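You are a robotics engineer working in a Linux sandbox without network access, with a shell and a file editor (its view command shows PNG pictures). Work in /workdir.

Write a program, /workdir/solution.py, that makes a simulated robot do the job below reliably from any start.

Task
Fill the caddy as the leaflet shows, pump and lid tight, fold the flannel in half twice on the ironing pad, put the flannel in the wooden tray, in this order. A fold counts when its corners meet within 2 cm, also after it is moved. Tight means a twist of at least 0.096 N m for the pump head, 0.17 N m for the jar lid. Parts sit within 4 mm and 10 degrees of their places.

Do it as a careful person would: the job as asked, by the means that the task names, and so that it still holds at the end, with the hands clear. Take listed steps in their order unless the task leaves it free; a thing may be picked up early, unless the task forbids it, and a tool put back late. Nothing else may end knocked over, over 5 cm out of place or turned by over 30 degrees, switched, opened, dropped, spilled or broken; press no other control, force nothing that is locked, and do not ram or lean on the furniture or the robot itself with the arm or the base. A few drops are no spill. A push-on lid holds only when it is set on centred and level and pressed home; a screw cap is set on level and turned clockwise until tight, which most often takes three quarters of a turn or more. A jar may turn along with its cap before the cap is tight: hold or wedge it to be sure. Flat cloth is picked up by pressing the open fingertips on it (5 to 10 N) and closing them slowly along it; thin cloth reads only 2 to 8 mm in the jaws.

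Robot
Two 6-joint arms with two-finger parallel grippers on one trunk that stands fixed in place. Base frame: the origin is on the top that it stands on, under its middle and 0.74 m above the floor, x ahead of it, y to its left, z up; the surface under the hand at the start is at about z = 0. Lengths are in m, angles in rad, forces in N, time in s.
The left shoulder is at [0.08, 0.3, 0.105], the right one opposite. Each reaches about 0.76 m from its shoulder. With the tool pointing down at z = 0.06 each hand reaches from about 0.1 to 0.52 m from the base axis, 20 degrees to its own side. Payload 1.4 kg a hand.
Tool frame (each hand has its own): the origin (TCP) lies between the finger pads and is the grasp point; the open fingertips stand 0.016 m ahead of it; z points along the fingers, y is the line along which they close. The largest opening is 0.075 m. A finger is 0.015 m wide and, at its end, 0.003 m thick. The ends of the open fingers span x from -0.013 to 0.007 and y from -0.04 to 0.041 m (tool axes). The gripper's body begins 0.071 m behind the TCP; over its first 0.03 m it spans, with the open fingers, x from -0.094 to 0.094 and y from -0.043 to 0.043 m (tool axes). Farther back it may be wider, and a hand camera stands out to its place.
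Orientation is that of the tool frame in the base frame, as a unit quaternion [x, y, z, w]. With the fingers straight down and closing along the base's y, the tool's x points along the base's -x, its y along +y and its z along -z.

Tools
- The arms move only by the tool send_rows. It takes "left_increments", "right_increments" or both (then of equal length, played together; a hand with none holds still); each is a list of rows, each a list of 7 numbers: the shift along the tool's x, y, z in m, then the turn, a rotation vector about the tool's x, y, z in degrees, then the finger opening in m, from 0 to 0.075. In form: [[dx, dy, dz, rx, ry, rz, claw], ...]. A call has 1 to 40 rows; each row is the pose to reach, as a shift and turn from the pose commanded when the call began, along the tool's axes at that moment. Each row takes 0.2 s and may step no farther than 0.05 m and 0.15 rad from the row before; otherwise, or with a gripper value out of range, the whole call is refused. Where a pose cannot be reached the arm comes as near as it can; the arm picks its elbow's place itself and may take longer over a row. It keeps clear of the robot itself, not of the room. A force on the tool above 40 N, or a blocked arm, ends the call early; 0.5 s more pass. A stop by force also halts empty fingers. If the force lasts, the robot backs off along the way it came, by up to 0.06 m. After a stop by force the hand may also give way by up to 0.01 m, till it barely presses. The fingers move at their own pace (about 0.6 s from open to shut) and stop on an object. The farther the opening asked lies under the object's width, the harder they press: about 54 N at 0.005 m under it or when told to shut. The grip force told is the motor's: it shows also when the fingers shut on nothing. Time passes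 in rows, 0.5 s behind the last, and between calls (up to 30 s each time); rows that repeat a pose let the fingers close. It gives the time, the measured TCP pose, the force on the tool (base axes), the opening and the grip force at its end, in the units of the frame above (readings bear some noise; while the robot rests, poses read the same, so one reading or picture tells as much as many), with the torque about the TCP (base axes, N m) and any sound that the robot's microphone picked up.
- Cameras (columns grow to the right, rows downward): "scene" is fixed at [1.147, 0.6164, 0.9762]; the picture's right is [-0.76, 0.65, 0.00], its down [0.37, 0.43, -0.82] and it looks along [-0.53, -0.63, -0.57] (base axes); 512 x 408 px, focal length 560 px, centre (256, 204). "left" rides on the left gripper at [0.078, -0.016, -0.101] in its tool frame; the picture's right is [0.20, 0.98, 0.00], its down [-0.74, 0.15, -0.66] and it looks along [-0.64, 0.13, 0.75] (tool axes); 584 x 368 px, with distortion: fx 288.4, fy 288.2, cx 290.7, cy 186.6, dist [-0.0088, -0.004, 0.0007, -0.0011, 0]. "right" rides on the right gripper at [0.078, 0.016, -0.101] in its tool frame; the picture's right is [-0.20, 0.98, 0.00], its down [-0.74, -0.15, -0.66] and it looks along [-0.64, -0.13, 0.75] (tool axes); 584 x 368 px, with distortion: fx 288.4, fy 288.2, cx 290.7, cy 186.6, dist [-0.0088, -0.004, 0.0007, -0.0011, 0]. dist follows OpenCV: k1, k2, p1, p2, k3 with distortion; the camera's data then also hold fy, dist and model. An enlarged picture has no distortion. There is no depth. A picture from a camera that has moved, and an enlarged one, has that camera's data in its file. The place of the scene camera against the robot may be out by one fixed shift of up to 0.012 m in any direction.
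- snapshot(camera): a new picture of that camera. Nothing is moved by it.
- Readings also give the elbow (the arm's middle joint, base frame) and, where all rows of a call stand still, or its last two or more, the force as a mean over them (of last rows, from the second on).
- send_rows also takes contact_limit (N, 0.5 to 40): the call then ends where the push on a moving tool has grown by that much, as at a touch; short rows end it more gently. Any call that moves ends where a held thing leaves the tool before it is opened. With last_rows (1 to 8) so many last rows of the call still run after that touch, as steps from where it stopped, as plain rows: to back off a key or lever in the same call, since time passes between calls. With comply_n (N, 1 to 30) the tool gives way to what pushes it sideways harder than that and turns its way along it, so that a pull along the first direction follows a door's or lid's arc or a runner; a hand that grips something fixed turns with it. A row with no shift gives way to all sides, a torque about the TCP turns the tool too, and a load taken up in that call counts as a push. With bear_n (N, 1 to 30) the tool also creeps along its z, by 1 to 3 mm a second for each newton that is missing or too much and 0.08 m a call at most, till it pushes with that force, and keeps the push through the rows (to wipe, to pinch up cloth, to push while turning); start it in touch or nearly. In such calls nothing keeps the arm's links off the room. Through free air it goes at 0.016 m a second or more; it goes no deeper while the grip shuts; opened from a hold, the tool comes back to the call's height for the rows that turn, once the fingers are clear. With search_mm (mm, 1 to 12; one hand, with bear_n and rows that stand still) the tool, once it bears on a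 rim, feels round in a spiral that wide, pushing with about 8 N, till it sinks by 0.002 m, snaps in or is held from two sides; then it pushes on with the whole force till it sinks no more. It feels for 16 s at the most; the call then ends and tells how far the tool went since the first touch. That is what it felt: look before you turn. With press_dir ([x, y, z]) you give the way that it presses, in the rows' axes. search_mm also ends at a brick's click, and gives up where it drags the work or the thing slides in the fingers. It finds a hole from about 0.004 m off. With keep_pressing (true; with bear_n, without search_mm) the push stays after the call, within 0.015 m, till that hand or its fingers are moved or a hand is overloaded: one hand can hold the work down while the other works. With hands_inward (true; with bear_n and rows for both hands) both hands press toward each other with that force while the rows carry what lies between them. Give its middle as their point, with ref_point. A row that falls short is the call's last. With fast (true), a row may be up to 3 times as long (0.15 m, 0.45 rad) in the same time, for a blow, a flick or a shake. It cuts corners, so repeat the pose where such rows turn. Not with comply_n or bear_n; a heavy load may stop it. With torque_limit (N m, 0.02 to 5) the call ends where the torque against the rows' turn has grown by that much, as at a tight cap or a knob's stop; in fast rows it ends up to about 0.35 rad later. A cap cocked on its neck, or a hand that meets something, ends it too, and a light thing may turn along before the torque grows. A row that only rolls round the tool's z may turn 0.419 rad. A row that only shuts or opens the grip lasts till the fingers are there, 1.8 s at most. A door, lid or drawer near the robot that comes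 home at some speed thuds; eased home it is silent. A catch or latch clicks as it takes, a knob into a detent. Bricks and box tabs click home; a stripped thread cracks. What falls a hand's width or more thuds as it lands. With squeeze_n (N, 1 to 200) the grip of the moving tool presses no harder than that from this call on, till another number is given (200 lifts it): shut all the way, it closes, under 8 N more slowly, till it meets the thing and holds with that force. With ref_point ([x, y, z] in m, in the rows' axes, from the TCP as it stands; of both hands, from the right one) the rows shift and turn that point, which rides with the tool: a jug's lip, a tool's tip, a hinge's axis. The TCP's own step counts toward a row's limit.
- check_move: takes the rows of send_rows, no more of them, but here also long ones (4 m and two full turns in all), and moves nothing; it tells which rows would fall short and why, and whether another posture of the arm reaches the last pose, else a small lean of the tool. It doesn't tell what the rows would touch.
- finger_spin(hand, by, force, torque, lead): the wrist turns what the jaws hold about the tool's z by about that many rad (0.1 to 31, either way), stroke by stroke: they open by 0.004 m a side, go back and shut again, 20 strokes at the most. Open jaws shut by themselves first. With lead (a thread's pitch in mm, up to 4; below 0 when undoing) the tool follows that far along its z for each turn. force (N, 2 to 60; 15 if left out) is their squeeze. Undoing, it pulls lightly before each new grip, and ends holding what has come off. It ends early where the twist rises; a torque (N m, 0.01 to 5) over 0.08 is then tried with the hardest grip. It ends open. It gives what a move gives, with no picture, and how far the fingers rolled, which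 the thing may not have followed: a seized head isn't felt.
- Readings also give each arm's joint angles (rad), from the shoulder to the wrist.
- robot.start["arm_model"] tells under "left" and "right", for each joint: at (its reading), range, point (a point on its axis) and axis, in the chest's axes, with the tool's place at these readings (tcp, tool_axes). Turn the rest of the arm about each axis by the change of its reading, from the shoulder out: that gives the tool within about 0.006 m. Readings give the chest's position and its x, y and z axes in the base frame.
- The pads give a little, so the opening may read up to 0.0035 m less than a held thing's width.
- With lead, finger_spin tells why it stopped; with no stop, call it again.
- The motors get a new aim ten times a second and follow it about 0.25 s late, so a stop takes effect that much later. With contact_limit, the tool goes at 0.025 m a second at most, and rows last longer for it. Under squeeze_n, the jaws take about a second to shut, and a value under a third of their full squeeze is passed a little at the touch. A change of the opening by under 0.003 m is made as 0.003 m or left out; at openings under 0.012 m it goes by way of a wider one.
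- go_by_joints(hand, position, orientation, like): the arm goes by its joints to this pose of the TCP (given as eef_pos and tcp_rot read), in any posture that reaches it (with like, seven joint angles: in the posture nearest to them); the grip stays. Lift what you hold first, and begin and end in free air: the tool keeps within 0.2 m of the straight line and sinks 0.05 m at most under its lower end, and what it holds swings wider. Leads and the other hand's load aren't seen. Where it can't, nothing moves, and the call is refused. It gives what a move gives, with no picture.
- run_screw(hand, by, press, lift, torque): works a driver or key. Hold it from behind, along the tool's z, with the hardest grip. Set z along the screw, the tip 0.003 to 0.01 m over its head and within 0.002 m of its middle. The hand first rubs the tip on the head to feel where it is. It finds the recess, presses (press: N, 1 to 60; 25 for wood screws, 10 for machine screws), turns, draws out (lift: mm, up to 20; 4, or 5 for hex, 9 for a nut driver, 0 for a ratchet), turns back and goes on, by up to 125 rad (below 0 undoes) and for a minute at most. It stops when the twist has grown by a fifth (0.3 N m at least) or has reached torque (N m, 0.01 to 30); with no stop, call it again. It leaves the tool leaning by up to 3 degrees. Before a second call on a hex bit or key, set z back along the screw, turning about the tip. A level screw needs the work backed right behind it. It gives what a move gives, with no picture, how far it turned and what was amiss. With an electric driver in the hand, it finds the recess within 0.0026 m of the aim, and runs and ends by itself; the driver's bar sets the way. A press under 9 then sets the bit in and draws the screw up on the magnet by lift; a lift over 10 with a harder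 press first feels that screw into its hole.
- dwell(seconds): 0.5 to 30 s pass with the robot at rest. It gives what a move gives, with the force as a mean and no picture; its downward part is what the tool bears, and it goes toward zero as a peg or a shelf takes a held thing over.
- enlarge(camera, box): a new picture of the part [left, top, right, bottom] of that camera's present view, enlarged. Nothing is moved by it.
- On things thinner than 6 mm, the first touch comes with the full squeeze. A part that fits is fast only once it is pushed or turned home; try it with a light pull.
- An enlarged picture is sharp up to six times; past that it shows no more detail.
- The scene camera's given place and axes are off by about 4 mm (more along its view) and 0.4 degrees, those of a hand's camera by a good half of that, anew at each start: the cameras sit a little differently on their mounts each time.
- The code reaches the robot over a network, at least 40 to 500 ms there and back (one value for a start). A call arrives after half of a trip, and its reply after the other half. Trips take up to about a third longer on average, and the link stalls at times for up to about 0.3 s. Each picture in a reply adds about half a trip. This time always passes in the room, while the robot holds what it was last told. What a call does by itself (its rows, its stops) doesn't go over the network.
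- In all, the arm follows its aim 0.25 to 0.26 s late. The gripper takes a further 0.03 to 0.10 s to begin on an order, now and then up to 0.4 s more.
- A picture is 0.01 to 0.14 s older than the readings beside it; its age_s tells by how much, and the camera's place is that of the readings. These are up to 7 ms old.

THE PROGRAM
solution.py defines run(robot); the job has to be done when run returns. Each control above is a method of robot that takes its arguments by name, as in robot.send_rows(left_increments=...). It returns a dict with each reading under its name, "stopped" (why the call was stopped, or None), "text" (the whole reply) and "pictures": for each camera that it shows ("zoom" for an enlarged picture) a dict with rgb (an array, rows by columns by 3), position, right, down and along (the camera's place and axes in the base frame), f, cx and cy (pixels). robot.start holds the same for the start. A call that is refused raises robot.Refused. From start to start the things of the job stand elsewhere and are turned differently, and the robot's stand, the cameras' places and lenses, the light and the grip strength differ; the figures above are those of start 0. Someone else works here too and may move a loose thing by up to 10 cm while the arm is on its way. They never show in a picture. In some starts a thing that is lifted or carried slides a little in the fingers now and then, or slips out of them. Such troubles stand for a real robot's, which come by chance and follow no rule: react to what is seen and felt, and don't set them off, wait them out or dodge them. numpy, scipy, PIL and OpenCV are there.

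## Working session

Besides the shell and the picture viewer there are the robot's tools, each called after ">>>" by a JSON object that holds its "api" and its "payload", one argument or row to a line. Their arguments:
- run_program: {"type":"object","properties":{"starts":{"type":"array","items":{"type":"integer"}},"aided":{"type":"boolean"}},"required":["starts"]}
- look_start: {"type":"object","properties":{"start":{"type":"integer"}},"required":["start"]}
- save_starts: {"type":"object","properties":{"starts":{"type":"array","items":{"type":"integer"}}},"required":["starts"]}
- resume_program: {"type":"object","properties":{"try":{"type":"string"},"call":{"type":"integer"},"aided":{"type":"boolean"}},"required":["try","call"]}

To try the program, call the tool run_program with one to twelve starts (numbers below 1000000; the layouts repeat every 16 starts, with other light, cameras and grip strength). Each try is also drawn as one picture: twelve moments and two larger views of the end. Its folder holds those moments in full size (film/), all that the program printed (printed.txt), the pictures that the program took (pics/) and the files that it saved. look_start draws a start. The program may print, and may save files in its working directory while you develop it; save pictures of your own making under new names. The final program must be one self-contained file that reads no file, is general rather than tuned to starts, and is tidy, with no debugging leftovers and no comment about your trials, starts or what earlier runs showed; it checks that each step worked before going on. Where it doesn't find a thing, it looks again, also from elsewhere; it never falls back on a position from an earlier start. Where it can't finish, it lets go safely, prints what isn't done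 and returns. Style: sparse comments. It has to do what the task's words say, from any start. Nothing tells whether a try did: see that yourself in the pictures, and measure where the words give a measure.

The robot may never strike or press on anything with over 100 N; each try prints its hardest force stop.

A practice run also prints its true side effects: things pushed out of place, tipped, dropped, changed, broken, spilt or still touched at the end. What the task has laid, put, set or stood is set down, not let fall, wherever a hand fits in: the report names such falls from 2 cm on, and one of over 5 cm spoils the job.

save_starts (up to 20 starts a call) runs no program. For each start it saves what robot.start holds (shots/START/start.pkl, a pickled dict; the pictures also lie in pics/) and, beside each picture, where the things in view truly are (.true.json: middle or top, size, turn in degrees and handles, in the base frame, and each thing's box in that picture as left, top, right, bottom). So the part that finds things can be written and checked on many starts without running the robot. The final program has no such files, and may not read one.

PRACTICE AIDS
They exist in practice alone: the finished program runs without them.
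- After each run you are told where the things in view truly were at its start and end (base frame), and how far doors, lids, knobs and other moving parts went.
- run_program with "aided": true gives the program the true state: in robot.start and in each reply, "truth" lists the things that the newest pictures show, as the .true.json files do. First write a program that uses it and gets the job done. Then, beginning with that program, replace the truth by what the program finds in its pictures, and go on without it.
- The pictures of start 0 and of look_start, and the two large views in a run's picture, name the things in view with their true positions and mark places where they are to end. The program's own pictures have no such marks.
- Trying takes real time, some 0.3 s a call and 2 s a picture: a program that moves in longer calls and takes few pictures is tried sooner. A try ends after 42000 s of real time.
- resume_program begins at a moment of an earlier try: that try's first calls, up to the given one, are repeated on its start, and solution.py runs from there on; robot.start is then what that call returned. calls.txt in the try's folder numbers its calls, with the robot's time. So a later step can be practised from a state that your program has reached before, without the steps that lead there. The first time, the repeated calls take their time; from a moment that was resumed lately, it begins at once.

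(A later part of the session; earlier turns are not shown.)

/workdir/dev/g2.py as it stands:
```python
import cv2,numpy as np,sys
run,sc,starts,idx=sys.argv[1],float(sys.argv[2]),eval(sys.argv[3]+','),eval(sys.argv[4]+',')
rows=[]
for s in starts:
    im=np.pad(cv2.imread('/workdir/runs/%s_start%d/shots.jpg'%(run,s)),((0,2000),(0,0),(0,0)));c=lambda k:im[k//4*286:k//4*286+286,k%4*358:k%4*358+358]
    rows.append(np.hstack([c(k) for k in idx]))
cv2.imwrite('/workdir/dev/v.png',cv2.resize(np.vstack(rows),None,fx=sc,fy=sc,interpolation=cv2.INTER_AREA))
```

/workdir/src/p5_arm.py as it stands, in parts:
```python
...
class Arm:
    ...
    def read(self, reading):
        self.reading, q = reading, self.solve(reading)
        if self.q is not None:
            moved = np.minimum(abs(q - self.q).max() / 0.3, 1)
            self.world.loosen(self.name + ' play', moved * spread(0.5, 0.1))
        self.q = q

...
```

```bash
cd /workdir; cat src/p4_map.py src/p6_eyes.py
```

```text
# ---------------------------------------------------------------- the map

ON_TABLE = spread((15, 15, 0.03), (0.02, 0.02, 6))
POST_RADIUS = 0.06
FAR = 0.03


class Map:
    """Poses of things and cameras and the errors of the arms, with one covariance for all."""

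    def __init__(self):
        self.value, self.slot, self.parent, self.arms = {}, {}, {}, {}
        self.cov = np.zeros((0, 0))
        self.things = []

    def set(self, name, value, cov, parent=None):
        if name not in self.slot:
            self.slot[name] = slice(len(self.cov), len(self.cov) + 6)
            self.cov = np.pad(self.cov, (0, 6))
        at = self.slot[name]
        self.cov[at, :] = self.cov[:, at] = 0
        self.cov[at, at] = cov
        self.value[name], self.parent[name] = value, parent
        if name in SHAPES and name not in self.things:
            self.things.append(name)

    def put(self, name, T, cov, parent=None):
        self.set(name, inv(self[parent]) @ T if parent else T, cov, parent)

    def loosen(self, name, cov):
        self.cov[self.slot[name], self.slot[name]] += cov

    def state(self):
        return dict(self.value), self.cov.copy()

    def restore(self, state):
        self.value, self.cov = dict(state[0]), state[1].copy()

    def locate(self, name):
        """The pose in the room, and how it moves with the unknowns."""
        if name is None:
            return np.eye(4), np.zeros((6, len(self.cov)))
        if name in self.arms:
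            return self.arms[name].locate()
        T, J = self.locate(self.parent[name])
        T = T @ self.value[name]
        J[:, self.slot[name]] += adjoint(T)
        return T, J

    def __getitem__(self, name):
        return self.locate(name)[0]

    def doubt(self, name):
        """Covariance of a pose in its own axes."""
        T, J = self.locate(name)
        J = adjoint(inv(T)) @ J
        return J @ self.cov @ J.T

    def distance(self, P, allow):
        """How far the points are from the table, the robot's post and the things, up to FAR, plus their allowances."""
        flat = P.reshape(-1, 3)
        d = np.minimum(np.minimum(flat[:, 2], np.hypot(flat[:, 0], flat[:, 1]) - POST_RADIUS), FAR)
        layers = {}
        for name in self.things:
            if allow.get(name, 0) < 1 and self.parent[name] not in self.arms:
                T, shape = self[name], SHAPES[name]
                corners = carry(T, shape.points)
                low, high = corners.min(0) - FAR - abs(shape.radii).max(), corners.max(0) + FAR + abs(shape.radii).max()
                layer = int(high[2] / 0.05) + 1
                if layer not in layers:
                    index = np.flatnonzero(flat[:, 2] < 0.05 * layer)
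                    layers[layer] = index, flat[index, 0], flat[index, 1]
                index, x, y = layers[layer]
                near = index[(x > low[0]) & (x < high[0]) & (y > low[1]) & (y < high[1])]
                d[near] = np.minimum(d[near], shape.distance(carry(inv(T), flat[near]), name == 'tray') + allow.get(name, 0))
        return d.reshape(P.shape[:-1])

    def aim(self, view):
        view.T = self[view.camera]
        view.mask[:] = False
        for arm in self.arms.values():
            if view.camera == arm.lens:
                view.mask |= view.cover(arm.pieces(own=True), 1.5 * MM + 2 * self.cov[self.slot[arm.lens]][2].max() ** 0.5)
            else:
                view.mask |= view.cover(arm.pieces(), 2 * MM + 0.8 * np.trace(self.doubt(arm.name)[:3, :3]) ** 0.5)

    def in_sight(self, view):
        """Per thing, the edge points that nothing hides."""
        poses = {name: self[name] for name in self.things}
        eye, seen = place_of(view.T), {}
        for name, T in poses.items():
            P = carry(T, SHAPES[name].outline(place_of(inv(T) @ view.T)))
            index = np.flatnonzero(view.shows(view.project(P)))
            for other, To in poses.items():
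                if len(index):
                    back = inv(To)
                    index = index[~SHAPES[other].hides(carry(back, P[index]), carry(back, eye[None])[0])]
            if len(index) >= 6:
                seen[name] = index
        return seen

    def models(self, view):
        for name, index in view.seen.items():
            yield (name, SHAPES[name], index) + self.locate(name)
        for arm in self.arms.values():
            if view.camera == arm.lens and not arm.gripping and arm.width > 0.045:
                J = arm.locate()[1]
                for T in arm.fingers(self[arm.name], arm.width):
                    yield 'fingers', FINGER_EDGES, slice(None), T, J

    def fit(self, views, delta=None):
        """Iterated Kalman update on the edges in the views; notes in each how well the things match."""
        prior, information = dict(self.value), inv(self.cov)
        delta = np.zeros(len(self.cov)) if delta is None else delta
        for step, width in enumerate((1, 1, 0.7, 0.5, 0.3, 0.15, 0, 0, None)):
            for name, value in prior.items():
                change = delta[self.slot[name]]
                self.value[name] = value + change if value.ndim == 1 else value @ small(change)
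            if width is None:
                break
            H, b = information.copy(), -information @ delta
            for view in views:
                if step in (0, 4):
                    self.aim(view)
                    view.seen = self.in_sight(view)
                view.T, lens = self.locate(view.camera)
                view.match = {}
                for name, shape, index, T, J in self.models(view):
                    P = carry(T, shape.outline(place_of(inv(T) @ view.T), index))
                    probes = np.stack([0 * P + X, 0 * P + Y, 0 * P + Z, shape.tangents[index] @ T[:3, :3].T])
                    uv = view.project(P)
                    slopes = (view.project(P + 1e-5 * probes) - uv) / 1e-5
                    normal = unit(slopes[3])[:, ::-1] * [-1, 1]
                    G = (slopes[:3] * normal).sum(-1).T
                    A, J = np.c_[G, np.cross(P, G)], J - lens
                    unsure = np.sqrt(((A @ (J @ self.cov @ J.T)) * A).sum(1).mean())
                    span = int(2.5 + width * min(2 + 2.5 * unsure, 7))
                    offset, strength = view.find_edges(uv, normal, span)
                    noise = np.hypot(0.6, shape.rough * norm(G, axis=1))
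                    weight = strength / (1 + (2.5 * offset / (noise * span)) ** 2) ** 1.5 / (2 * noise) ** 2
                    H += J.T @ ((A.T * weight) @ A) @ J
                    b += J.T @ (A.T @ (weight * offset))
                    view.match[name] = (abs(offset) < 1.5 * noise) * np.minimum(2 * strength, 1)
            delta = delta + np.linalg.solve(H, b)
        self.cov = inv(H)
        self.cov = (self.cov + self.cov.T) / 2
        for view in views:
            view.T = self[view.camera]

    def align(self, view):
        """A first guess for fit, when the camera's pose is too uncertain for it."""
        self.aim(view)
        T, J = self.locate(view.camera)
        J = adjoint(inv(T)) @ J
        cov = J @ self.cov @ J.T + spread(0.5, 0.1)
        sure = inv(cov)
        seen = {name: index[::max(2, len(index) // 60)] for name, index in self.in_sight(view).items()
                if self.parent[name] not in self.arms and name != 'leaflet'}
        if not seen:
            return None
        P = np.vstack([carry(inv(T) @ self[name], SHAPES[name].points[index]) for name, index in seen.items()])
        flow = ((view.pixels(carry(small(1e-5 * np.eye(6)), P)) - view.pixels(P)) / 1e-5).reshape(6, -1)

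        def rate(twists, blur):
            back, merit = inv(T @ small(twists)), -0.004 * (twists @ sure * twists).sum(1)
            for name, index in seen.items():
                at = back @ self[name]
                merit += len(index) / len(P) * (view.edge_evidence(SHAPES[name], at, blur, index)
                                                + 0.1 * blur * view.colour_evidence(SHAPES[name], at))
            return merit

        def step(twists, scale):
            stride = inv(4 * sure + flow @ flow.T / len(P) / (4 * scale) ** 2)
            return twists + RANDOM.multivariate_normal(np.zeros(6), stride, len(twists))

        guesses = RANDOM.multivariate_normal(np.zeros(6), 1.5 * cov, 2500)
        return self.cov @ J.T @ sure @ anneal(rate, guesses, step, (6, 5, 4, 3, 3, 2, 2, 1))[0]

    def overlap(self, name, T):
        """Whether the thing, at each of the poses, would be inside another one."""
        P, inside = carry(T, SHAPES[name].patches[::2]), np.zeros(len(T), bool)
        for other in self.things:
            To, shape = self[other], SHAPES[other]
            if name not in (other, self.parent[other]):
                near = norm(place_of(T) - place_of(To), axis=1) < 1.5 * (shape.size + SHAPES[name].size)
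                inside[near] |= (shape.distance(carry(inv(To), P[near]), False) < -MM).any(-1)
        return inside

    def search(self, name, views, guesses, scatter, index=None):
        """The pose near the guesses at which the views show the thing best, and its merit."""
        shape = SHAPES[name]
        index = slice(None, None, max(1, len(shape.points) // 100)) if index is None else index
        scatter = np.array(scatter) * ([1] * 5 + [shape.period > 0])

        for view in views:
            self.aim(view)
            view.mask |= view.cover([carry(self[other], SHAPES[other].outline(place_of(inv(self[other]) @ view.T)))
                                     for other in self.things if SHAPES[other].size < 0.1
                                     and other not in (name, self.parent.get(name)) and self.parent[other] != name], -MM)

        def colour(T, cap):
            return sum(np.minimum(view.colour_evidence(shape, inv(view.T) @ T), cap) for view in views)

        def rate(T, blur):
            edges = sum(view.edge_evidence(shape, inv(view.T) @ T, blur, index) for view in views)
            return edges + colour(T, 0.12 * blur + 0.1) - 2 * (T[:, 2, 3] < MM) * self.overlap(name, T)

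        def step(T, scale):
            twists = RANDOM.normal(size=(len(T), 6)) * scatter * scale * RANDOM.uniform(0.2, 1, (len(T), 1))
            twists[::7, 5] += (shape.period > 0) * (scale > 0.3) * RANDOM.integers(4, size=len(T[::7])) * np.pi / 2
            return T @ small(twists)

        guesses = guesses[np.argsort(-colour(guesses, 1))[:3000]]
        return anneal(rate, guesses[np.argsort(self.overlap(name, guesses), kind='stable')[:900]], step)

    def search_table(self, name, views, about, reach, swing=np.pi):
        """The same for a thing that stands on the table, within reach of a pose."""
        shape = SHAPES[name]
        twists = RANDOM.uniform(-1, 1, (15000, 6)) * [reach, reach, 0, 0, 0, swing * (shape.period > 0)]
        step = 5 * MM + 0.1 * shape.size
        about = shift(place_of(about) * [1, 1, 0]) @ turn(Z, yaw_of(about))
        return self.search(name, views, about @ small(twists), (step, step, 0, 0, 0, step / shape.size))


# ---------------------------------------------------------------- looking

Part = namedtuple('Part', 'base seat depth grip widths squeeze')
PARTS = {  # in the leaflet's order; mm: its seat on the base, how deep it sinks in, fingertips over its foot, widths
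    'bottle': Part('caddy', (0, WELLS[0], 6), 12, 40, [50], 40),
    'pump': Part('bottle', (0, 0, 87), 58, 4, [30.6], 35),
    'jar': Part('caddy', (0, WELLS[1], 6), 12, 16, [50], 40),
    'lid': Part('jar', (0, 0, 32), 10, 3.5, [52], 40),
    'holder': Part('caddy', (0, WELLS[2], 6), 12, 15.5, [50], 35),
    'dish': Part('caddy', (0, 101.7, 6), 7, 8.5, [55], 35),
    'rest': Part('dish', (0, 0, 10.5), 5.5, 7.5, [45], 25),
    'tealight': Part('holder', (0, 0, 26), 7, 8, [38], 12),
    'soap': Part('rest', (0, 0, 16), 0, 4, [42, 65], 15),
    'shade': Part('holder', (0, 0, 27), 14, 26, [51], 20)}
LOOSE = ['bottle', 'lid', 'dish', 'rest', 'holder', 'tealight', 'jar', 'soap', 'block', 'shade']
NOZZLE = np.flatnonzero(np.isclose(abs(SHAPES['pump'].radii), 3.2 * MM))
SURE = 0.55


def seat_of(name):
    """The part's place in its base's frame."""
    return shift(np.array(PARTS[name].seat) * MM) @ turn(Z, 90 * DEG * (name == 'dish'))


class Eyes:
    """Takes pictures and keeps the map up to date with them."""

    def __init__(self, robot, world):
        self.robot, self.world, self.leaflet_seen = robot, world, False
        self.whole = View(robot.start['pictures']['scene'], 'scene')
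        world.set('scene', self.whole.T, spread(8, 0.4))

    def zoom(self, points):
        self.whole.T = self.world['scene']
        uv = self.whole.project(np.array(points))
        half = max((np.ptp(uv, axis=0) / self.whole.size).max(), 1 / 6) * self.whole.size / 2
        half = np.minimum(half, self.whole.size / 2)
        middle = np.clip((uv.min(0) + uv.max(0)) / 2, half, self.whole.size - half)
        reply = self.robot.enlarge(camera='scene', box=np.r_[middle - half, middle + half].tolist())
        return View(reply['pictures']['zoom'], 'scene')

    def around(self, T, reach, height=0.06):
        return self.zoom(place_of(T) + [[x, y, z] for x in (-reach, reach) for y in (-reach, reach) for z in (0, height)])

    def scene(self):
        return View(self.robot.snapshot(camera='scene')['pictures']['scene'], 'scene')

    def bench(self):
        """The caddy and the parts in front of it."""
        middle = place_of(self.world['caddy']) * [1, 1, 0]
        points = [place_of(self.world[name]) for name in LOOSE if name in self.world.things]
        if len(points) < len(LOOSE):
            points += [middle + (0.29, y, 0) for y in (-0.15, 0.15)]
        points += [middle + (0, y, 0) for y in (-0.1, 0.1)]
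        return self.zoom([p + corner for p in points for corner in ((0.05, 0.05, 0), (0.05, -0.05, 0), (-0.05, 0.05, 0.06),
                                                                    (-0.05, -0.05, 0.06))])

    def hand(self, arm):
        picture = self.robot.snapshot(camera=arm.name)['pictures'][arm.name]
        arm.read(lens_pose(picture) @ inv(arm.mount))
        return View(picture, arm.lens)

    @staticmethod
    def agreement(views, names):
        """The share of the visible edge points of these things that lie on edges, and how much of them is visible."""
        matches = [view.match[name] for view in views for name in names if name in view.match]
        count = sum(map(len, matches))
        return sum(m.sum() for m in matches) / max(count, 1), count / sum(len(SHAPES[name].points) for name in names)

    def fit(self, views):
        """Fits the map to the views; where a hand's camera isn't where it was expected, finds it first."""
        world, state = self.world, self.world.state()
        world.fit(views)
        for arm in world.arms.values():
            for view in views:
                fixed = [name for name in world.things if name not in (arm.held, 'leaflet')]
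                if view.camera == arm.lens and self.agreement([view], fixed)[0] < 0.55:
                    first, merit = world.state(), self.agreement([view], fixed)[0]
                    world.restore(state)
                    world.loosen(arm.name + ' play', spread(2, 0.7))
                    world.fit(views, world.align(view))
                    if self.agreement([view], fixed)[0] < merit + 0.05:
                        world.restore(state)
                        world.fit(views)

    def look(self, views):
        """Updates the map; returns the things that are no longer where they were."""
        world = self.world
        for name in world.things:
            world.loosen(name, spread(0.7, 1) if world.parent[name] in world.arms else spread((0.1, 0.1, 0), (0, 0, 0.05)))
        state = world.state()
        self.fit(views)
        moved = {}
        for name in world.things:
            share, seen = self.agreement(views, [name])
            if name != 'leaflet' and seen > 0.12 and share < 0.42:
                here = world.search(name, views, world[name][None], np.zeros(6))[1]
                T, merit = self.relocate(name, views)
                if merit > max(here + 0.12 * len(views), 0.4 * len(views)):
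                    moved[name] = T
        if moved:
            world.restore(state)
            for name, T in moved.items():
                parent = world.parent[name]
                world.put(name, T, spread(2, 3) if parent else spread((3, 3, 0.03), (0.02, 0.02, 4)), parent)
            self.fit(views)
        return [name for name in moved if world.parent[name] is None]

    def relocate(self, name, views):
        world = self.world
        if world.parent[name] is None:
            return world.search_table(name, views, world[name], 0.12)
        scatter = np.r_[[3 * MM] * 3, [7 * DEG] * 2, 7 * DEG * (SHAPES[name].period > 0)]
        return world.search(name, views, world[name] @ small(RANDOM.normal(size=(900, 6)) * scatter), scatter / 2)

    def find(self, name, views, about, reach, swing=np.pi, sure=SURE):
        T, merit = self.world.search_table(name, views, about, reach, swing)
        if merit > sure:
            self.world.set(name, T, ON_TABLE)
        return merit > sure

    def find_caddy(self):
        world, whole = self.world, self.whole
        T, merit = world.search_table('caddy', [whole], shift([0.25, -0.3, 0]), 0.65)
        close = self.around(T, 0.16, 0.02)
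        guesses = T @ turn(Z, np.pi * (np.arange(200) % 2)) @ small(RANDOM.normal(size=(200, 6)) * [3, 3, 0, 0, 0, 10] * MM)
        T, merit = world.search('caddy', [close], guesses, (4 * MM, 4 * MM, 0, 0, 0, 0.02))
        if merit > 0.4:
            world.set('caddy', T, ON_TABLE)
            world.fit([whole, close])
        return merit > 0.4

    def find_furniture(self, view):
        world = self.world
        for name in ('pad', 'tray'):
            if name not in world.things:
                self.find(name, [view], shift([0.25, -0.1, 0]), 0.5)
        if not self.leaflet_seen:
            behind = world['caddy'] @ shift(-0.17 * X)
            self.leaflet_seen = self.find('leaflet', [view], behind @ shift(-0.03 * X), 0.16, 0.4)
            if not self.leaflet_seen:
                world.set('leaflet', behind, ON_TABLE)

    def find_parts(self, views):
        world = self.world
        for name in LOOSE:
            if name not in world.things:
                self.find(name, views, shift(0.1 * X) @ world['caddy'], 0.35, sure=SURE * len(views) ** 0.5)
        if 'block' in world.things and 'pump' not in world.things:
            world.set('pump', shift(54 * MM * Z) @ turn(Z, -yaw_of(world['block'])), spread(0.7, (0.3, 0.3, 6)), 'block')

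    def find_nozzle(self, views):
        world = self.world
        T, merit = world.search('pump', views, world['pump'] @ turn(Z, np.arange(0, 2 * np.pi, 0.02)), (0, 0, 0, 0, 0, 0.1), NOZZLE)
        parent = world.parent['pump']
        world.put('pump', T, spread(0.7, (0.5, 0.5, 5)), parent)
        return merit
```

```bash
cd /workdir; for s in 1 3 5 7 11; do echo "== $s"; grep -E "@ (held|FOLD|EDGE|CARRY|STOP|tip)|# (laid2|tray)" runs/026_start$s/log.txt | cut -d']' -f2- | cut -c1-200; done; python dev/g2.py 026 0.9 1,3,5 3,4,5,6,7; ls runs/026_start1 runs/026_start1/pics
```

```text
== 1
 @ held [[40,38],[31,-55]]
 @ STOP stopped in row 1 (left hand): the arm was blocked (arm near the other arm); the commanded 
 @ tips [[11,4,13],[25,11,16]] [32, 37]
 @ FOLD1 near [[-4,2,-6],[-1,20,-18]]
 @ EDGE held [57,51]
 # laid2 [[178,-409,31],[175,-354,74],[173,-347,64],[175,-409,25]] top 0.078 0.28
 @ tip [-1,-1,0] lean 40
 @ FOLD2 [[0,-4,25],[3,-5,31],[0,-6,38],[-4,16,54]] 22
 # tray [[150,-23,15],[152,-28,21],[143,-12,31],[153,-26,8]] top 0.048 0.27
 @ CARRY 0.045 10 change [[3,1],[-3,4],[3,1],[-3,-6]] z [8,15,21,31] 18
== 3
 @ held [[44,41],[36,-50]]
 @ tips [[0,0,0],[0,0,2]] [38, 39]
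 @ FOLD1 near [[-3,-3,-6],[2,13,-17]]
 @ EDGE held [57,49]
 # laid2 [[179,-348,31],[189,-306,83],[186,-287,70],[176,-351,25]] top 0.093 0.25
 @ tip [0,-1,0] lean 43
 @ FOLD2 [[-3,-1,25],[0,2,31],[4,-9,34],[-1,8,47]] 18
 # tray [[177,2,12],[182,-4,14],[171,15,25],[184,14,8]] top 0.045 0.27
 @ CARRY 0.06 10 change [[7,9],[-1,-7],[1,-1],[-8,-1]] z [8,12,14,25] 22
== 5
 @ held [[43,42],[34,-48]]
 @ tips [[-1,0,0],[0,-1,1]] [39, 40]
 @ FOLD1 near [[-6,-2,-16],[-7,21,-20]]
 @ EDGE held [58,49]
 # laid2 [[196,-340,41],[198,-293,79],[196,-276,59],[191,-343,25]] top 0.079 0.26
 @ tip [1,-1,0] lean 44
 @ FOLD2 [[-3,-2,25],[0,-1,38],[5,-7,40],[-2,9,50]] 17
 # tray [[220,31,17],[225,28,22],[211,49,29],[222,34,8]] top 0.052 0.25
 @ CARRY 0.045 18 change [[5,1],[1,-3],[2,0],[-9,2]] z [8,17,22,29] 25
== 7
 @ held [[43,40],[38,-42]]
 @ tips [[0,0,1],[1,0,0]] [39, 40]
 @ STOP stopped in row 3 (left hand): the arm was blocked (arm near the other arm); the commanded 
 @ FOLD1 near [[-22,-3,-31],[-12,10,-16]]
 @ EDGE held [59,50]
 # laid2 [[176,-350,31],[189,-289,83],[178,-288,78],[176,-356,25]] top 0.085 0.28
 @ tip [-1,1,1] lean 43
 @ FOLD2 [[1,-7,25],[2,-1,31],[5,-7,37],[-8,15,44]] 26
 # tray [[328,-23,14],[336,-23,17],[307,-18,22],[331,-30,8]] top 0.045 0.29
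 @ CARRY 0.06 18 change [[0,-1],[1,0],[3,1],[-4,0]] z [8,14,17,22] 30
== 11
 @ held [[43,39],[34,-51]]
 @ tips [[0,0,-1],[-1,1,1]] [39, 39]
 @ FOLD1 near [[-4,-1,-6],[-1,27,-20]]
 @ EDGE held [52,49]
 # laid2 [[215,-337,31],[222,-318,77],[223,-269,66],[211,-339,25]] top 0.084 0.28
 @ tip [0,1,0] lean 46
 @ FOLD2 [[-3,-1,25],[1,0,31],[3,-7,34],[-1,8,47]] 15
 # tray [[167,22,14],[176,15,20],[167,33,31],[159,22,8]] top 0.04 0.29
 @ CARRY 0.06 26 change [[-5,-1],[-1,-2],[7,0],[-1,2]] z [8,14,20,31] 20
runs/026_start1:
calls.txt
ckpt36.pkl
ckpt53.pkl
ckpt7.pkl
film
film.png
log.txt
look001.jpg
look001.pkl
look002.jpg
look002.pkl
look003.jpg
look003.pkl
look004.jpg
look004.pkl
look005.jpg
look005.pkl
look006.jpg
look006.pkl
pics
printed.txt
shots.jpg
solution.py

runs/026_start1/pics:
000_left.json
000_left.png
000_right.json
000_right.png
000_scene.json
000_scene.png
001_zoom.json
001_zoom.png
002_zoom.json
002_zoom.png
005_zoom.json
005_zoom.png
006_right.json
006_right.png
007_scene.json
007_scene.png
008_zoom.json
008_zoom.png
011_left.json
011_left.png
012_zoom.json
012_zoom.png
020_right.json
020_right.png
021_zoom.json
021_zoom.png
031_zoom.json
031_zoom.png
038_zoom.json
038_zoom.png
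039_zoom.json
039_zoom.png
044_zoom.json
044_zoom.png
046_right.json
046_right.png
048_zoom.json
048_zoom.png
057_zoom.json
057_zoom.png
062_zoom.json
062_zoom.png
066_zoom.json
066_zoom.png
068_right.json
068_right.png
069_zoom.json
069_zoom.png
077_zoom.json
077_zoom.png
081_zoom.json
081_zoom.png
083_zoom.json
083_zoom.png
087_zoom.json
087_zoom.png
```

View /workdir/dev/v.png

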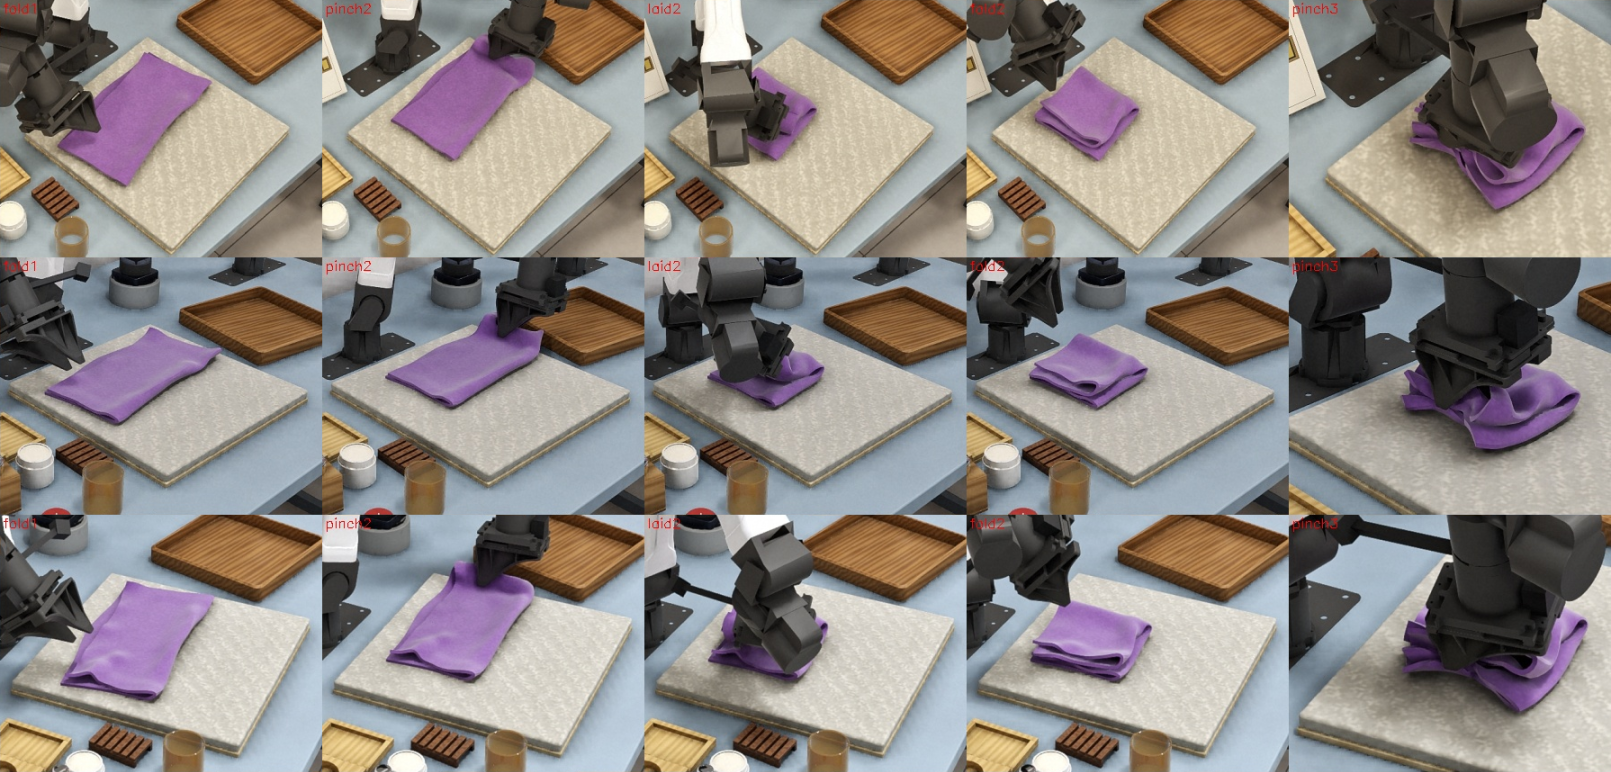

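```bash
cd /workdir; cat > dev/g3.py <<'E'
import cv2,numpy as np,sys,re,glob
run,sc,starts,tags=sys.argv[1],float(sys.argv[2]),eval(sys.argv[3]+','),sys.argv[4].split(',')
rows=[]
for s in starts:
    d='/workdir/runs/%s_start%d/'%(run,s);L=open(d+'log.txt').read();row=[]
    for t in tags:
        t,_,k=t.partition(':');m=re.findall(r'\[(\d+) \d+\] # %s '%t,L)
        f=glob.glob(d+'pics/%03d_*.png'%int(m[int(k or 0)])) if len(m)>int(k or 0) else []
        im=cv2.imread(f[0]) if f else np.zeros((408,512,3),np.uint8)
        im=cv2.resize((255*(im/255.)**.8).astype(np.uint8),(512,408));cv2.putText(im,'%d %s'%(s,t),(3,16),0,.6,(0,0,255),1);row.append(im)
    rows.append(np.hstack(row))
cv2.imwrite('/workdir/dev/v.png',cv2.resize(np.vstack(rows),None,fx=sc,fy=sc,interpolation=cv2.INTER_AREA))
E
python dev/g3.py 026 0.85 11,5,7 pinched,laid,fold1,pinch2; grep -E "#" runs/026_start11/log.txt | cut -c1-150; python -c "
import cv2;print(cv2.imread('/workdir/runs/026_start1/pics/039_zoom.png').shape)"
```

```text
[5 13] look#1 cpu 0.5  cad10 bot8 lid9 dis9 res10 hol9 tea6 jar6 soa7 blo9 sha8 pum8 pad10 lea10 || cad9 lid5 dis6 res9 hol7 tea4 jar6 soa6 sha6 pad10
[6 13] look#2 cpu 0.7  cad10 bot8 lid9 dis9 res10 hol9 tea6 jar6 soa7 blo9 sha8 pum8 pad10 lea10 || cad9 lid5 dis6 res9 hol6 tea4 jar7 soa6 sha6 pad10
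[10 22] look#3 cpu 1.6  dis9 soa7 sha8 pad10 fin10 || cad10 res10 jar7 blo8 sha9 pad10 tra9 lea10 ERR bottle[-10   1   0] jar[-9  2  0] holder[-9  1 -
[18 35] look#4 cpu 0.3  cad9 dis8 hol9 soa8 sha4 pad10 lea10 fin10 || cad10 res10 jar6 blo8 sha9 pad10 tra6 lea10 ERR bottle[-10   0   0] jar[-10   2 
[26 47] # pinched [[468,-362,27],[448,-134,27],[201,-103,25],[223,-382,25]] top 0.043 0.94
[31 55] # hung [[271,-375,45],[234,-154,41],[200,-103,25],[223,-382,25]] top 0.063 0.53
[32 55] # laid [[271,-375,45],[234,-154,41],[200,-103,25],[223,-382,25]] top 0.063 0.53
[36 65] # fold1 [[227,-381,31],[203,-130,45],[200,-103,25],[223,-382,25]] top 0.045 0.54
[39 70] look#5 cpu 0.2  soa5 sha10 pad9 tra7 fin10 || cad10 res10 jar6 blo8 sha9 pad10 tra7 lea10 ERR bottle[-10   0   0] jar[-10   2   0] holder[-9  
[47 83] # pinch2 [[215,-337,31],[212,-100,78],[209,-100,31],[211,-339,25]] top 0.078 0.48
[52 90] # laid2 [[215,-337,31],[222,-318,77],[223,-269,66],[211,-339,25]] top 0.084 0.28
[55 96] # fold2 [[215,-337,31],[218,-344,34],[213,-330,47],[211,-339,25]] top 0.063 0.28
[58 99] look#6 cpu 0.2  res10 sha0 pad9 tra5 fin10 || cad10 res10 jar6 blo8 sha9 pad10 tra7 lea10 ERR bottle[-10   0   0] jar[-10   2   0] holder[-9  
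[64 109] # pinch3 [[235,-303,58],[229,-304,76],[225,-276,79],[233,-321,28]] top 0.079 0.24
[67 117] # hung [[216,118,185],[204,113,205],[204,141,209],[206,103,155]] top 0.209 0.16
[69 122] # down [[202,51,56],[191,50,76],[197,77,76],[190,28,28]] top 0.076 0.24
[72 126] # tray [[167,22,14],[176,15,20],[167,33,31],[159,22,8]] top 0.04 0.29
(408, 512, 3)
```

View /workdir/dev/v.png

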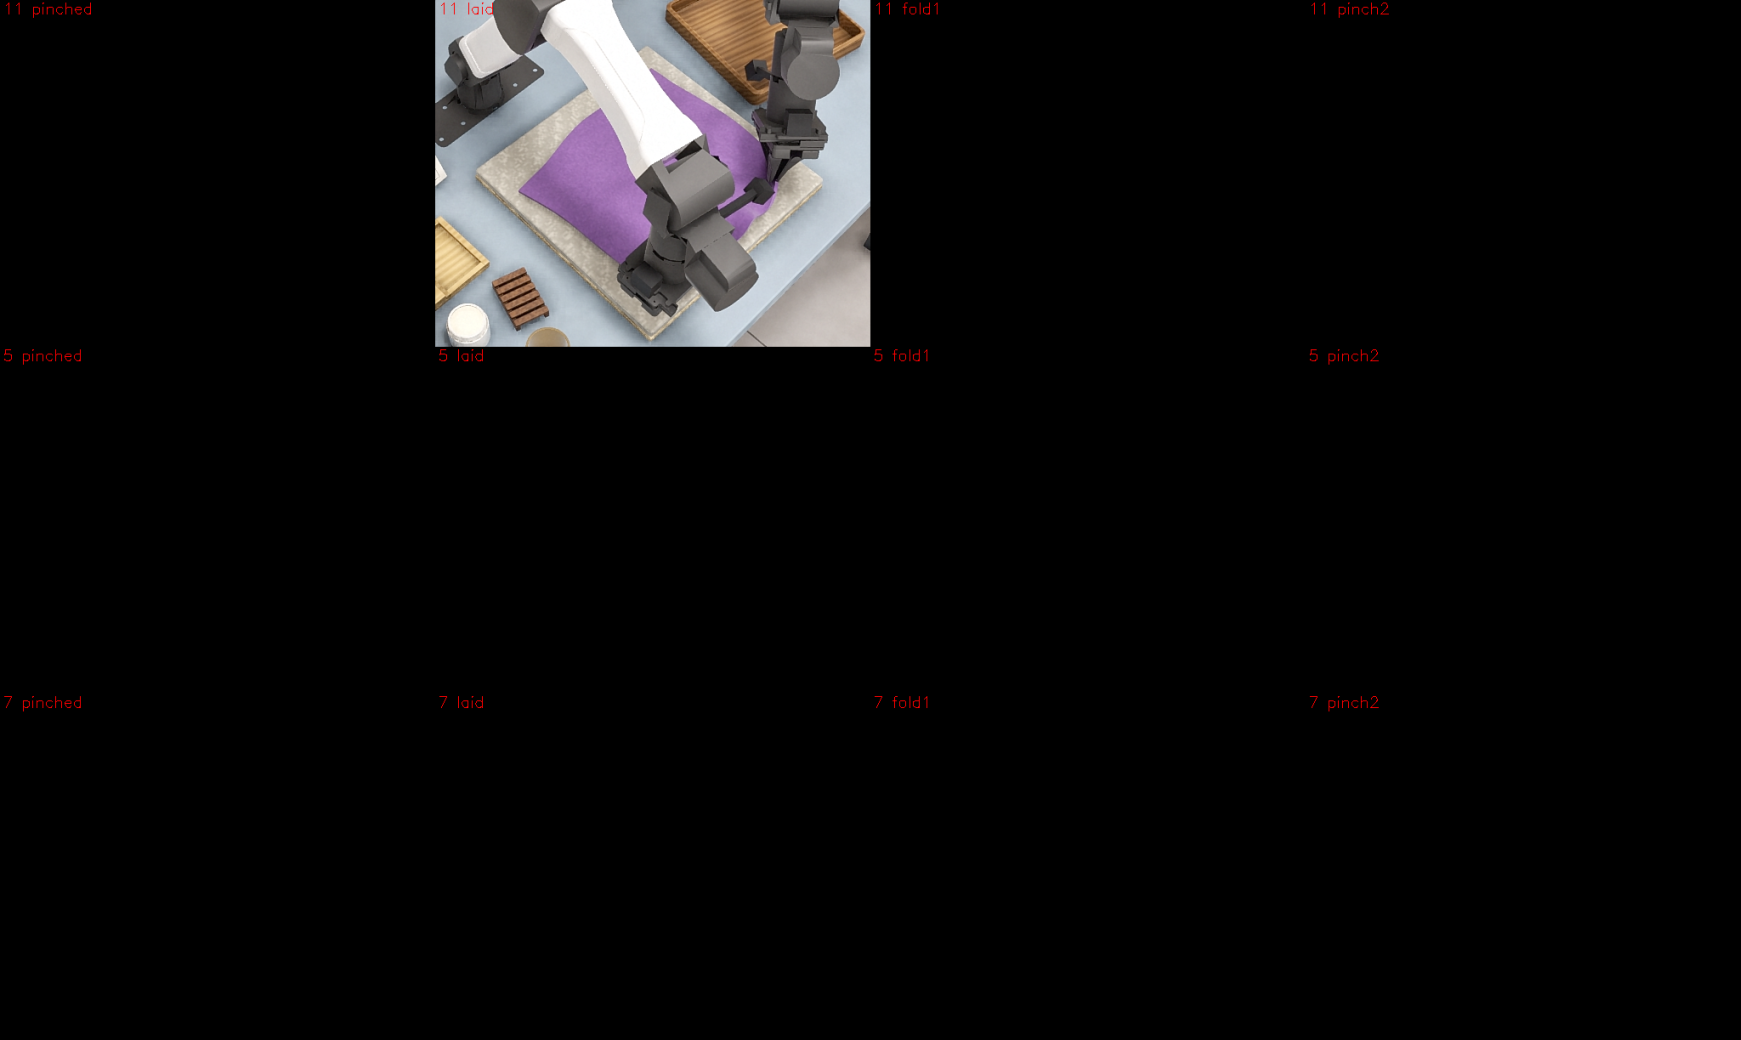

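```bash
cd /workdir; ls runs/026_start11/pics | grep png | tr '\n' ' '; head -30 runs/026_start11/calls.txt | cut -c1-150
```

```text
000_left.png 000_right.png 000_scene.png 001_zoom.png 002_zoom.png 005_zoom.png 006_right.png 007_scene.png 008_zoom.png 011_left.png 012_zoom.png 021_right.png 022_zoom.png 032_zoom.png 038_zoom.png 039_zoom.png 045_zoom.png 048_right.png 049_zoom.png 059_zoom.png 065_zoom.png 069_zoom.png 071_right.png 072_zoom.png 080_zoom.png 084_zoom.png 086_zoom.png 090_zoom.png 1 1.5 s enlarge
2 2.3 s enlarge
3 13.0 s send_rows
4 13.2 s enlarge
5 13.5 s snapshot
6 14.4 s snapshot
7 15.5 s enlarge
8 21.6 s send_rows
9 21.8 s snapshot
10 22.1 s enlarge
11 25.9 s send_rows
12 26.9 s send_rows
13 27.8 s send_rows
14 30.1 s send_rows
15 32.6 s send_rows
16 34.9 s send_rows
17 35.1 s snapshot
18 35.4 s enlarge
19 37.9 s send_rows
20 38.8 s send_rows
21 39.8 s send_rows
22 42.1 s send_rows
23 44.4 s send_rows
24 45.5 s send_rows
25 47.0 s send_rows
26 47.2 s enlarge
27 48.7 s send_rows
28 53.2 s send_rows
29 54.2 s send_rows
30 55.1 s send_rows
```

```bash
cd /workdir; cat > dev/g3.py <<'E'
import cv2,numpy as np,sys,re,glob
def picfile(d,call):
    c=[int(l.split()[0]) for l in open(d+'calls.txt') if l.split()[-1] in('enlarge','snapshot')]
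    return [f for f in sorted(glob.glob(d+'pics/*.png')) if '/000_' not in f][c.index(call)]
if __name__=='__main__':
  run,sc,starts,tags=sys.argv[1],float(sys.argv[2]),eval(sys.argv[3]+','),sys.argv[4].split(',')
  rows=[]
  for s in starts:
    d='/workdir/runs/%s_start%d/'%(run,s);L=open(d+'log.txt').read();row=[]
    for t in tags:
        t,_,k=t.partition(':');m=re.findall(r'\[(\d+) \d+\] # %s '%t,L)
        im=cv2.imread(picfile(d,int(m[int(k or 0)]))) if len(m)>int(k or 0) else np.zeros((408,512,3),np.uint8)
        im=cv2.resize((255*(im/255.)**.8).astype(np.uint8),(512,408));cv2.putText(im,'%d %s'%(s,t),(3,16),0,.6,(0,0,255),1);row.append(im)
    rows.append(np.hstack(row))
  cv2.imwrite('/workdir/dev/v.png',cv2.resize(np.vstack(rows),None,fx=sc,fy=sc,interpolation=cv2.INTER_AREA))
E
python dev/g3.py 026 0.85 11,5,7 pinched,laid,fold1,pinch2
```

```text
(no output)
```

View /workdir/dev/v.png

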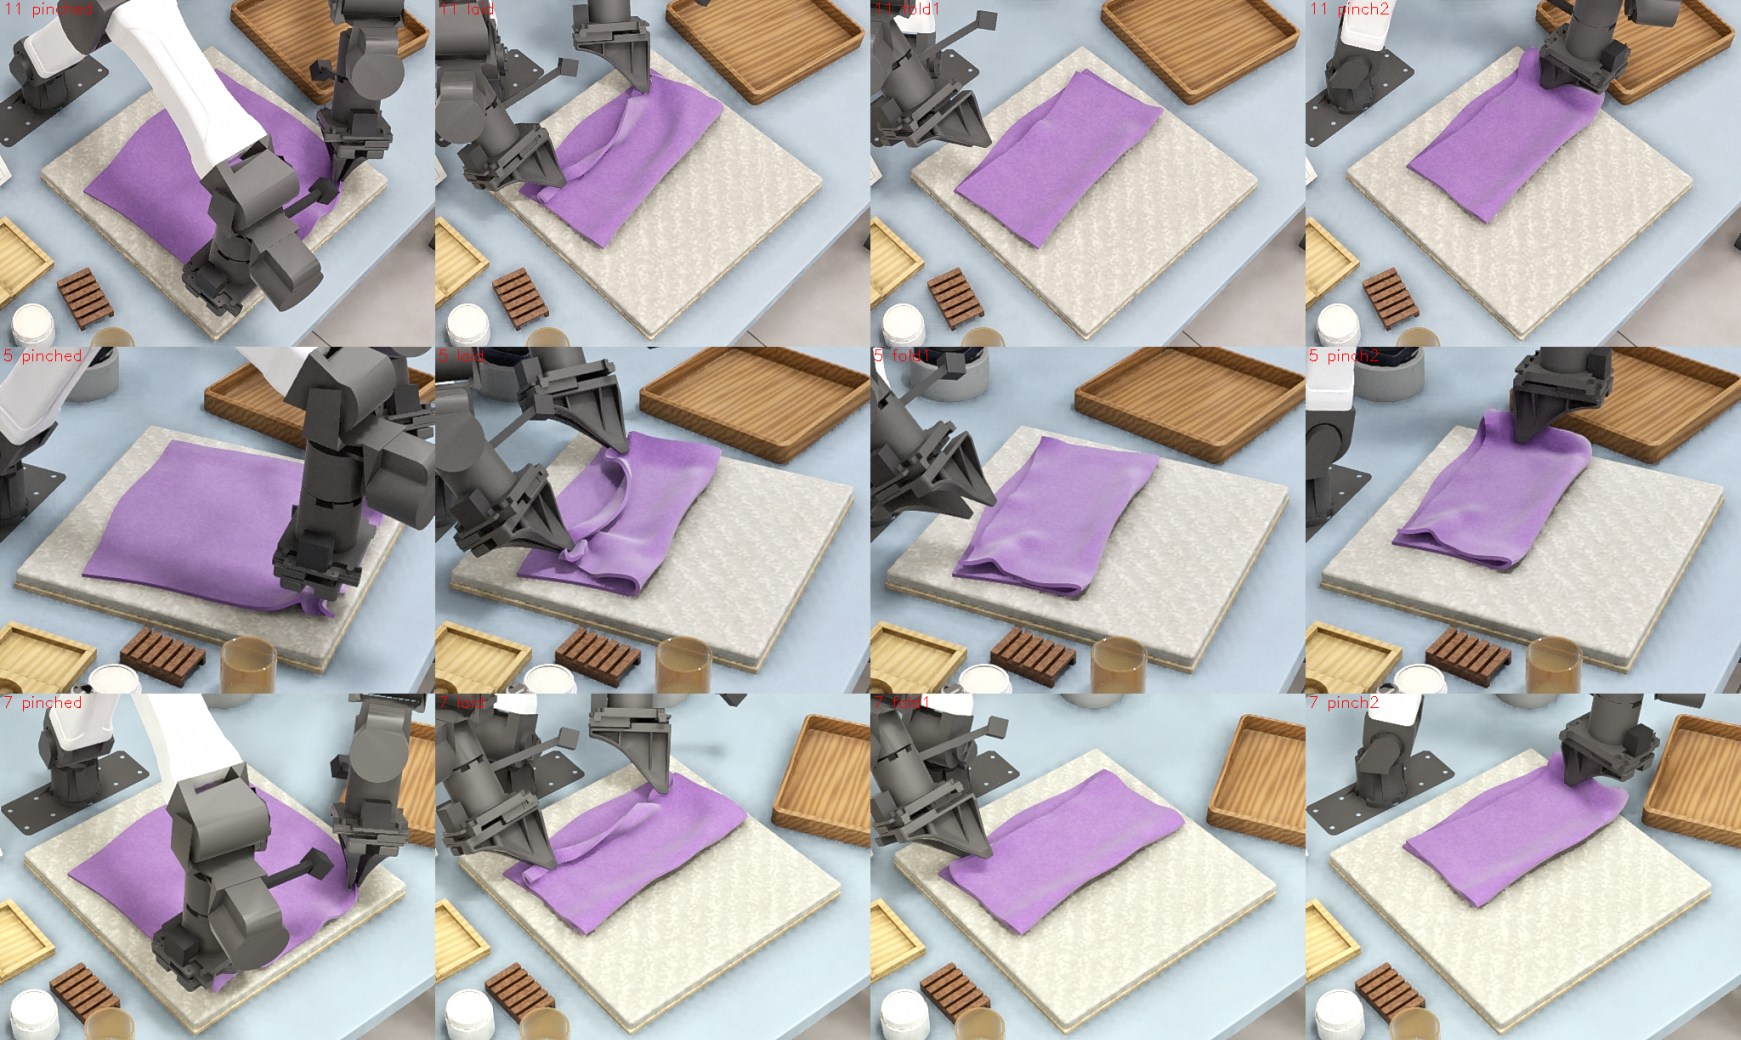

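```bash
cd /workdir; for s in 0 2 4 6 8 10; do echo "== $s"; grep -E "@ (FOLD|CARRY|STOP)" runs/026_start$s/log.txt | cut -d']' -f2- | cut -c1-200; done; python dev/g3.py 026 0.85 11,5,3 fold2,pinch3,hung:1,down,tray; python -c "import mujoco" 2>&1 | tail -1
```

```text
== 0
 @ FOLD1 mid [[-1,25,0],[-21,-27,-21]]
 @ FOLD2 [[5,-12,25],[6,-36,28],[22,-6,30],[-33,54,79]] 98
 @ CARRY 0.045 10 change [[-65,-45],[-6,30],[-4,6],[75,9]] z [12,8,8,38] 156
== 2
 @ FOLD1 mid [[-37,21,-1],[-3,-3,-7]]
 @ FOLD2 [[-24,-12,25],[28,2,25],[0,-8,41],[-4,18,48]] 54
 @ CARRY 0.06 10 change [[-1,-7],[-11,-18],[6,13],[6,12]] z [8,8,23,28] 56
== 4
 @ FOLD1 mid [[11,14,-6],[-8,9,-7]]
 @ FOLD2 [[8,-16,25],[2,-20,31],[-1,11,37],[-9,25,43]] 46
 @ CARRY 0.045 18 change [[0,7],[-3,11],[-1,-2],[3,-16]] z [8,16,29,38] 22
== 6
 @ FOLD1 mid [[29,15,-6],[1,10,-8]]
 @ FOLD2 [[13,4,25],[-11,0,31],[-4,-8,38],[3,4,40]] 25
 @ CARRY 0.06 18 change [[-13,-9],[8,11],[0,2],[4,-4]] z [8,13,21,22] 17
== 8
 @ FOLD1 mid [[-52,5,0],[-7,-9,-7]]
 @ FOLD2 [[-24,-15,25],[33,5,25],[-1,-14,40],[-8,23,41]] 60
 @ CARRY 0.045 26 change [[0,3],[-7,-6],[4,2],[4,1]] z [8,23,22,23] 51
== 10
 @ FOLD1 mid [[-60,1,0],[2,-6,-7]]
 @ FOLD2 [[-23,-6,25],[28,10,25],[-7,-17,38],[2,13,41]] 53
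 @ CARRY 0.06 26 change [[3,3],[-7,0],[3,2],[2,-5]] z [11,24,9,26] 42
```

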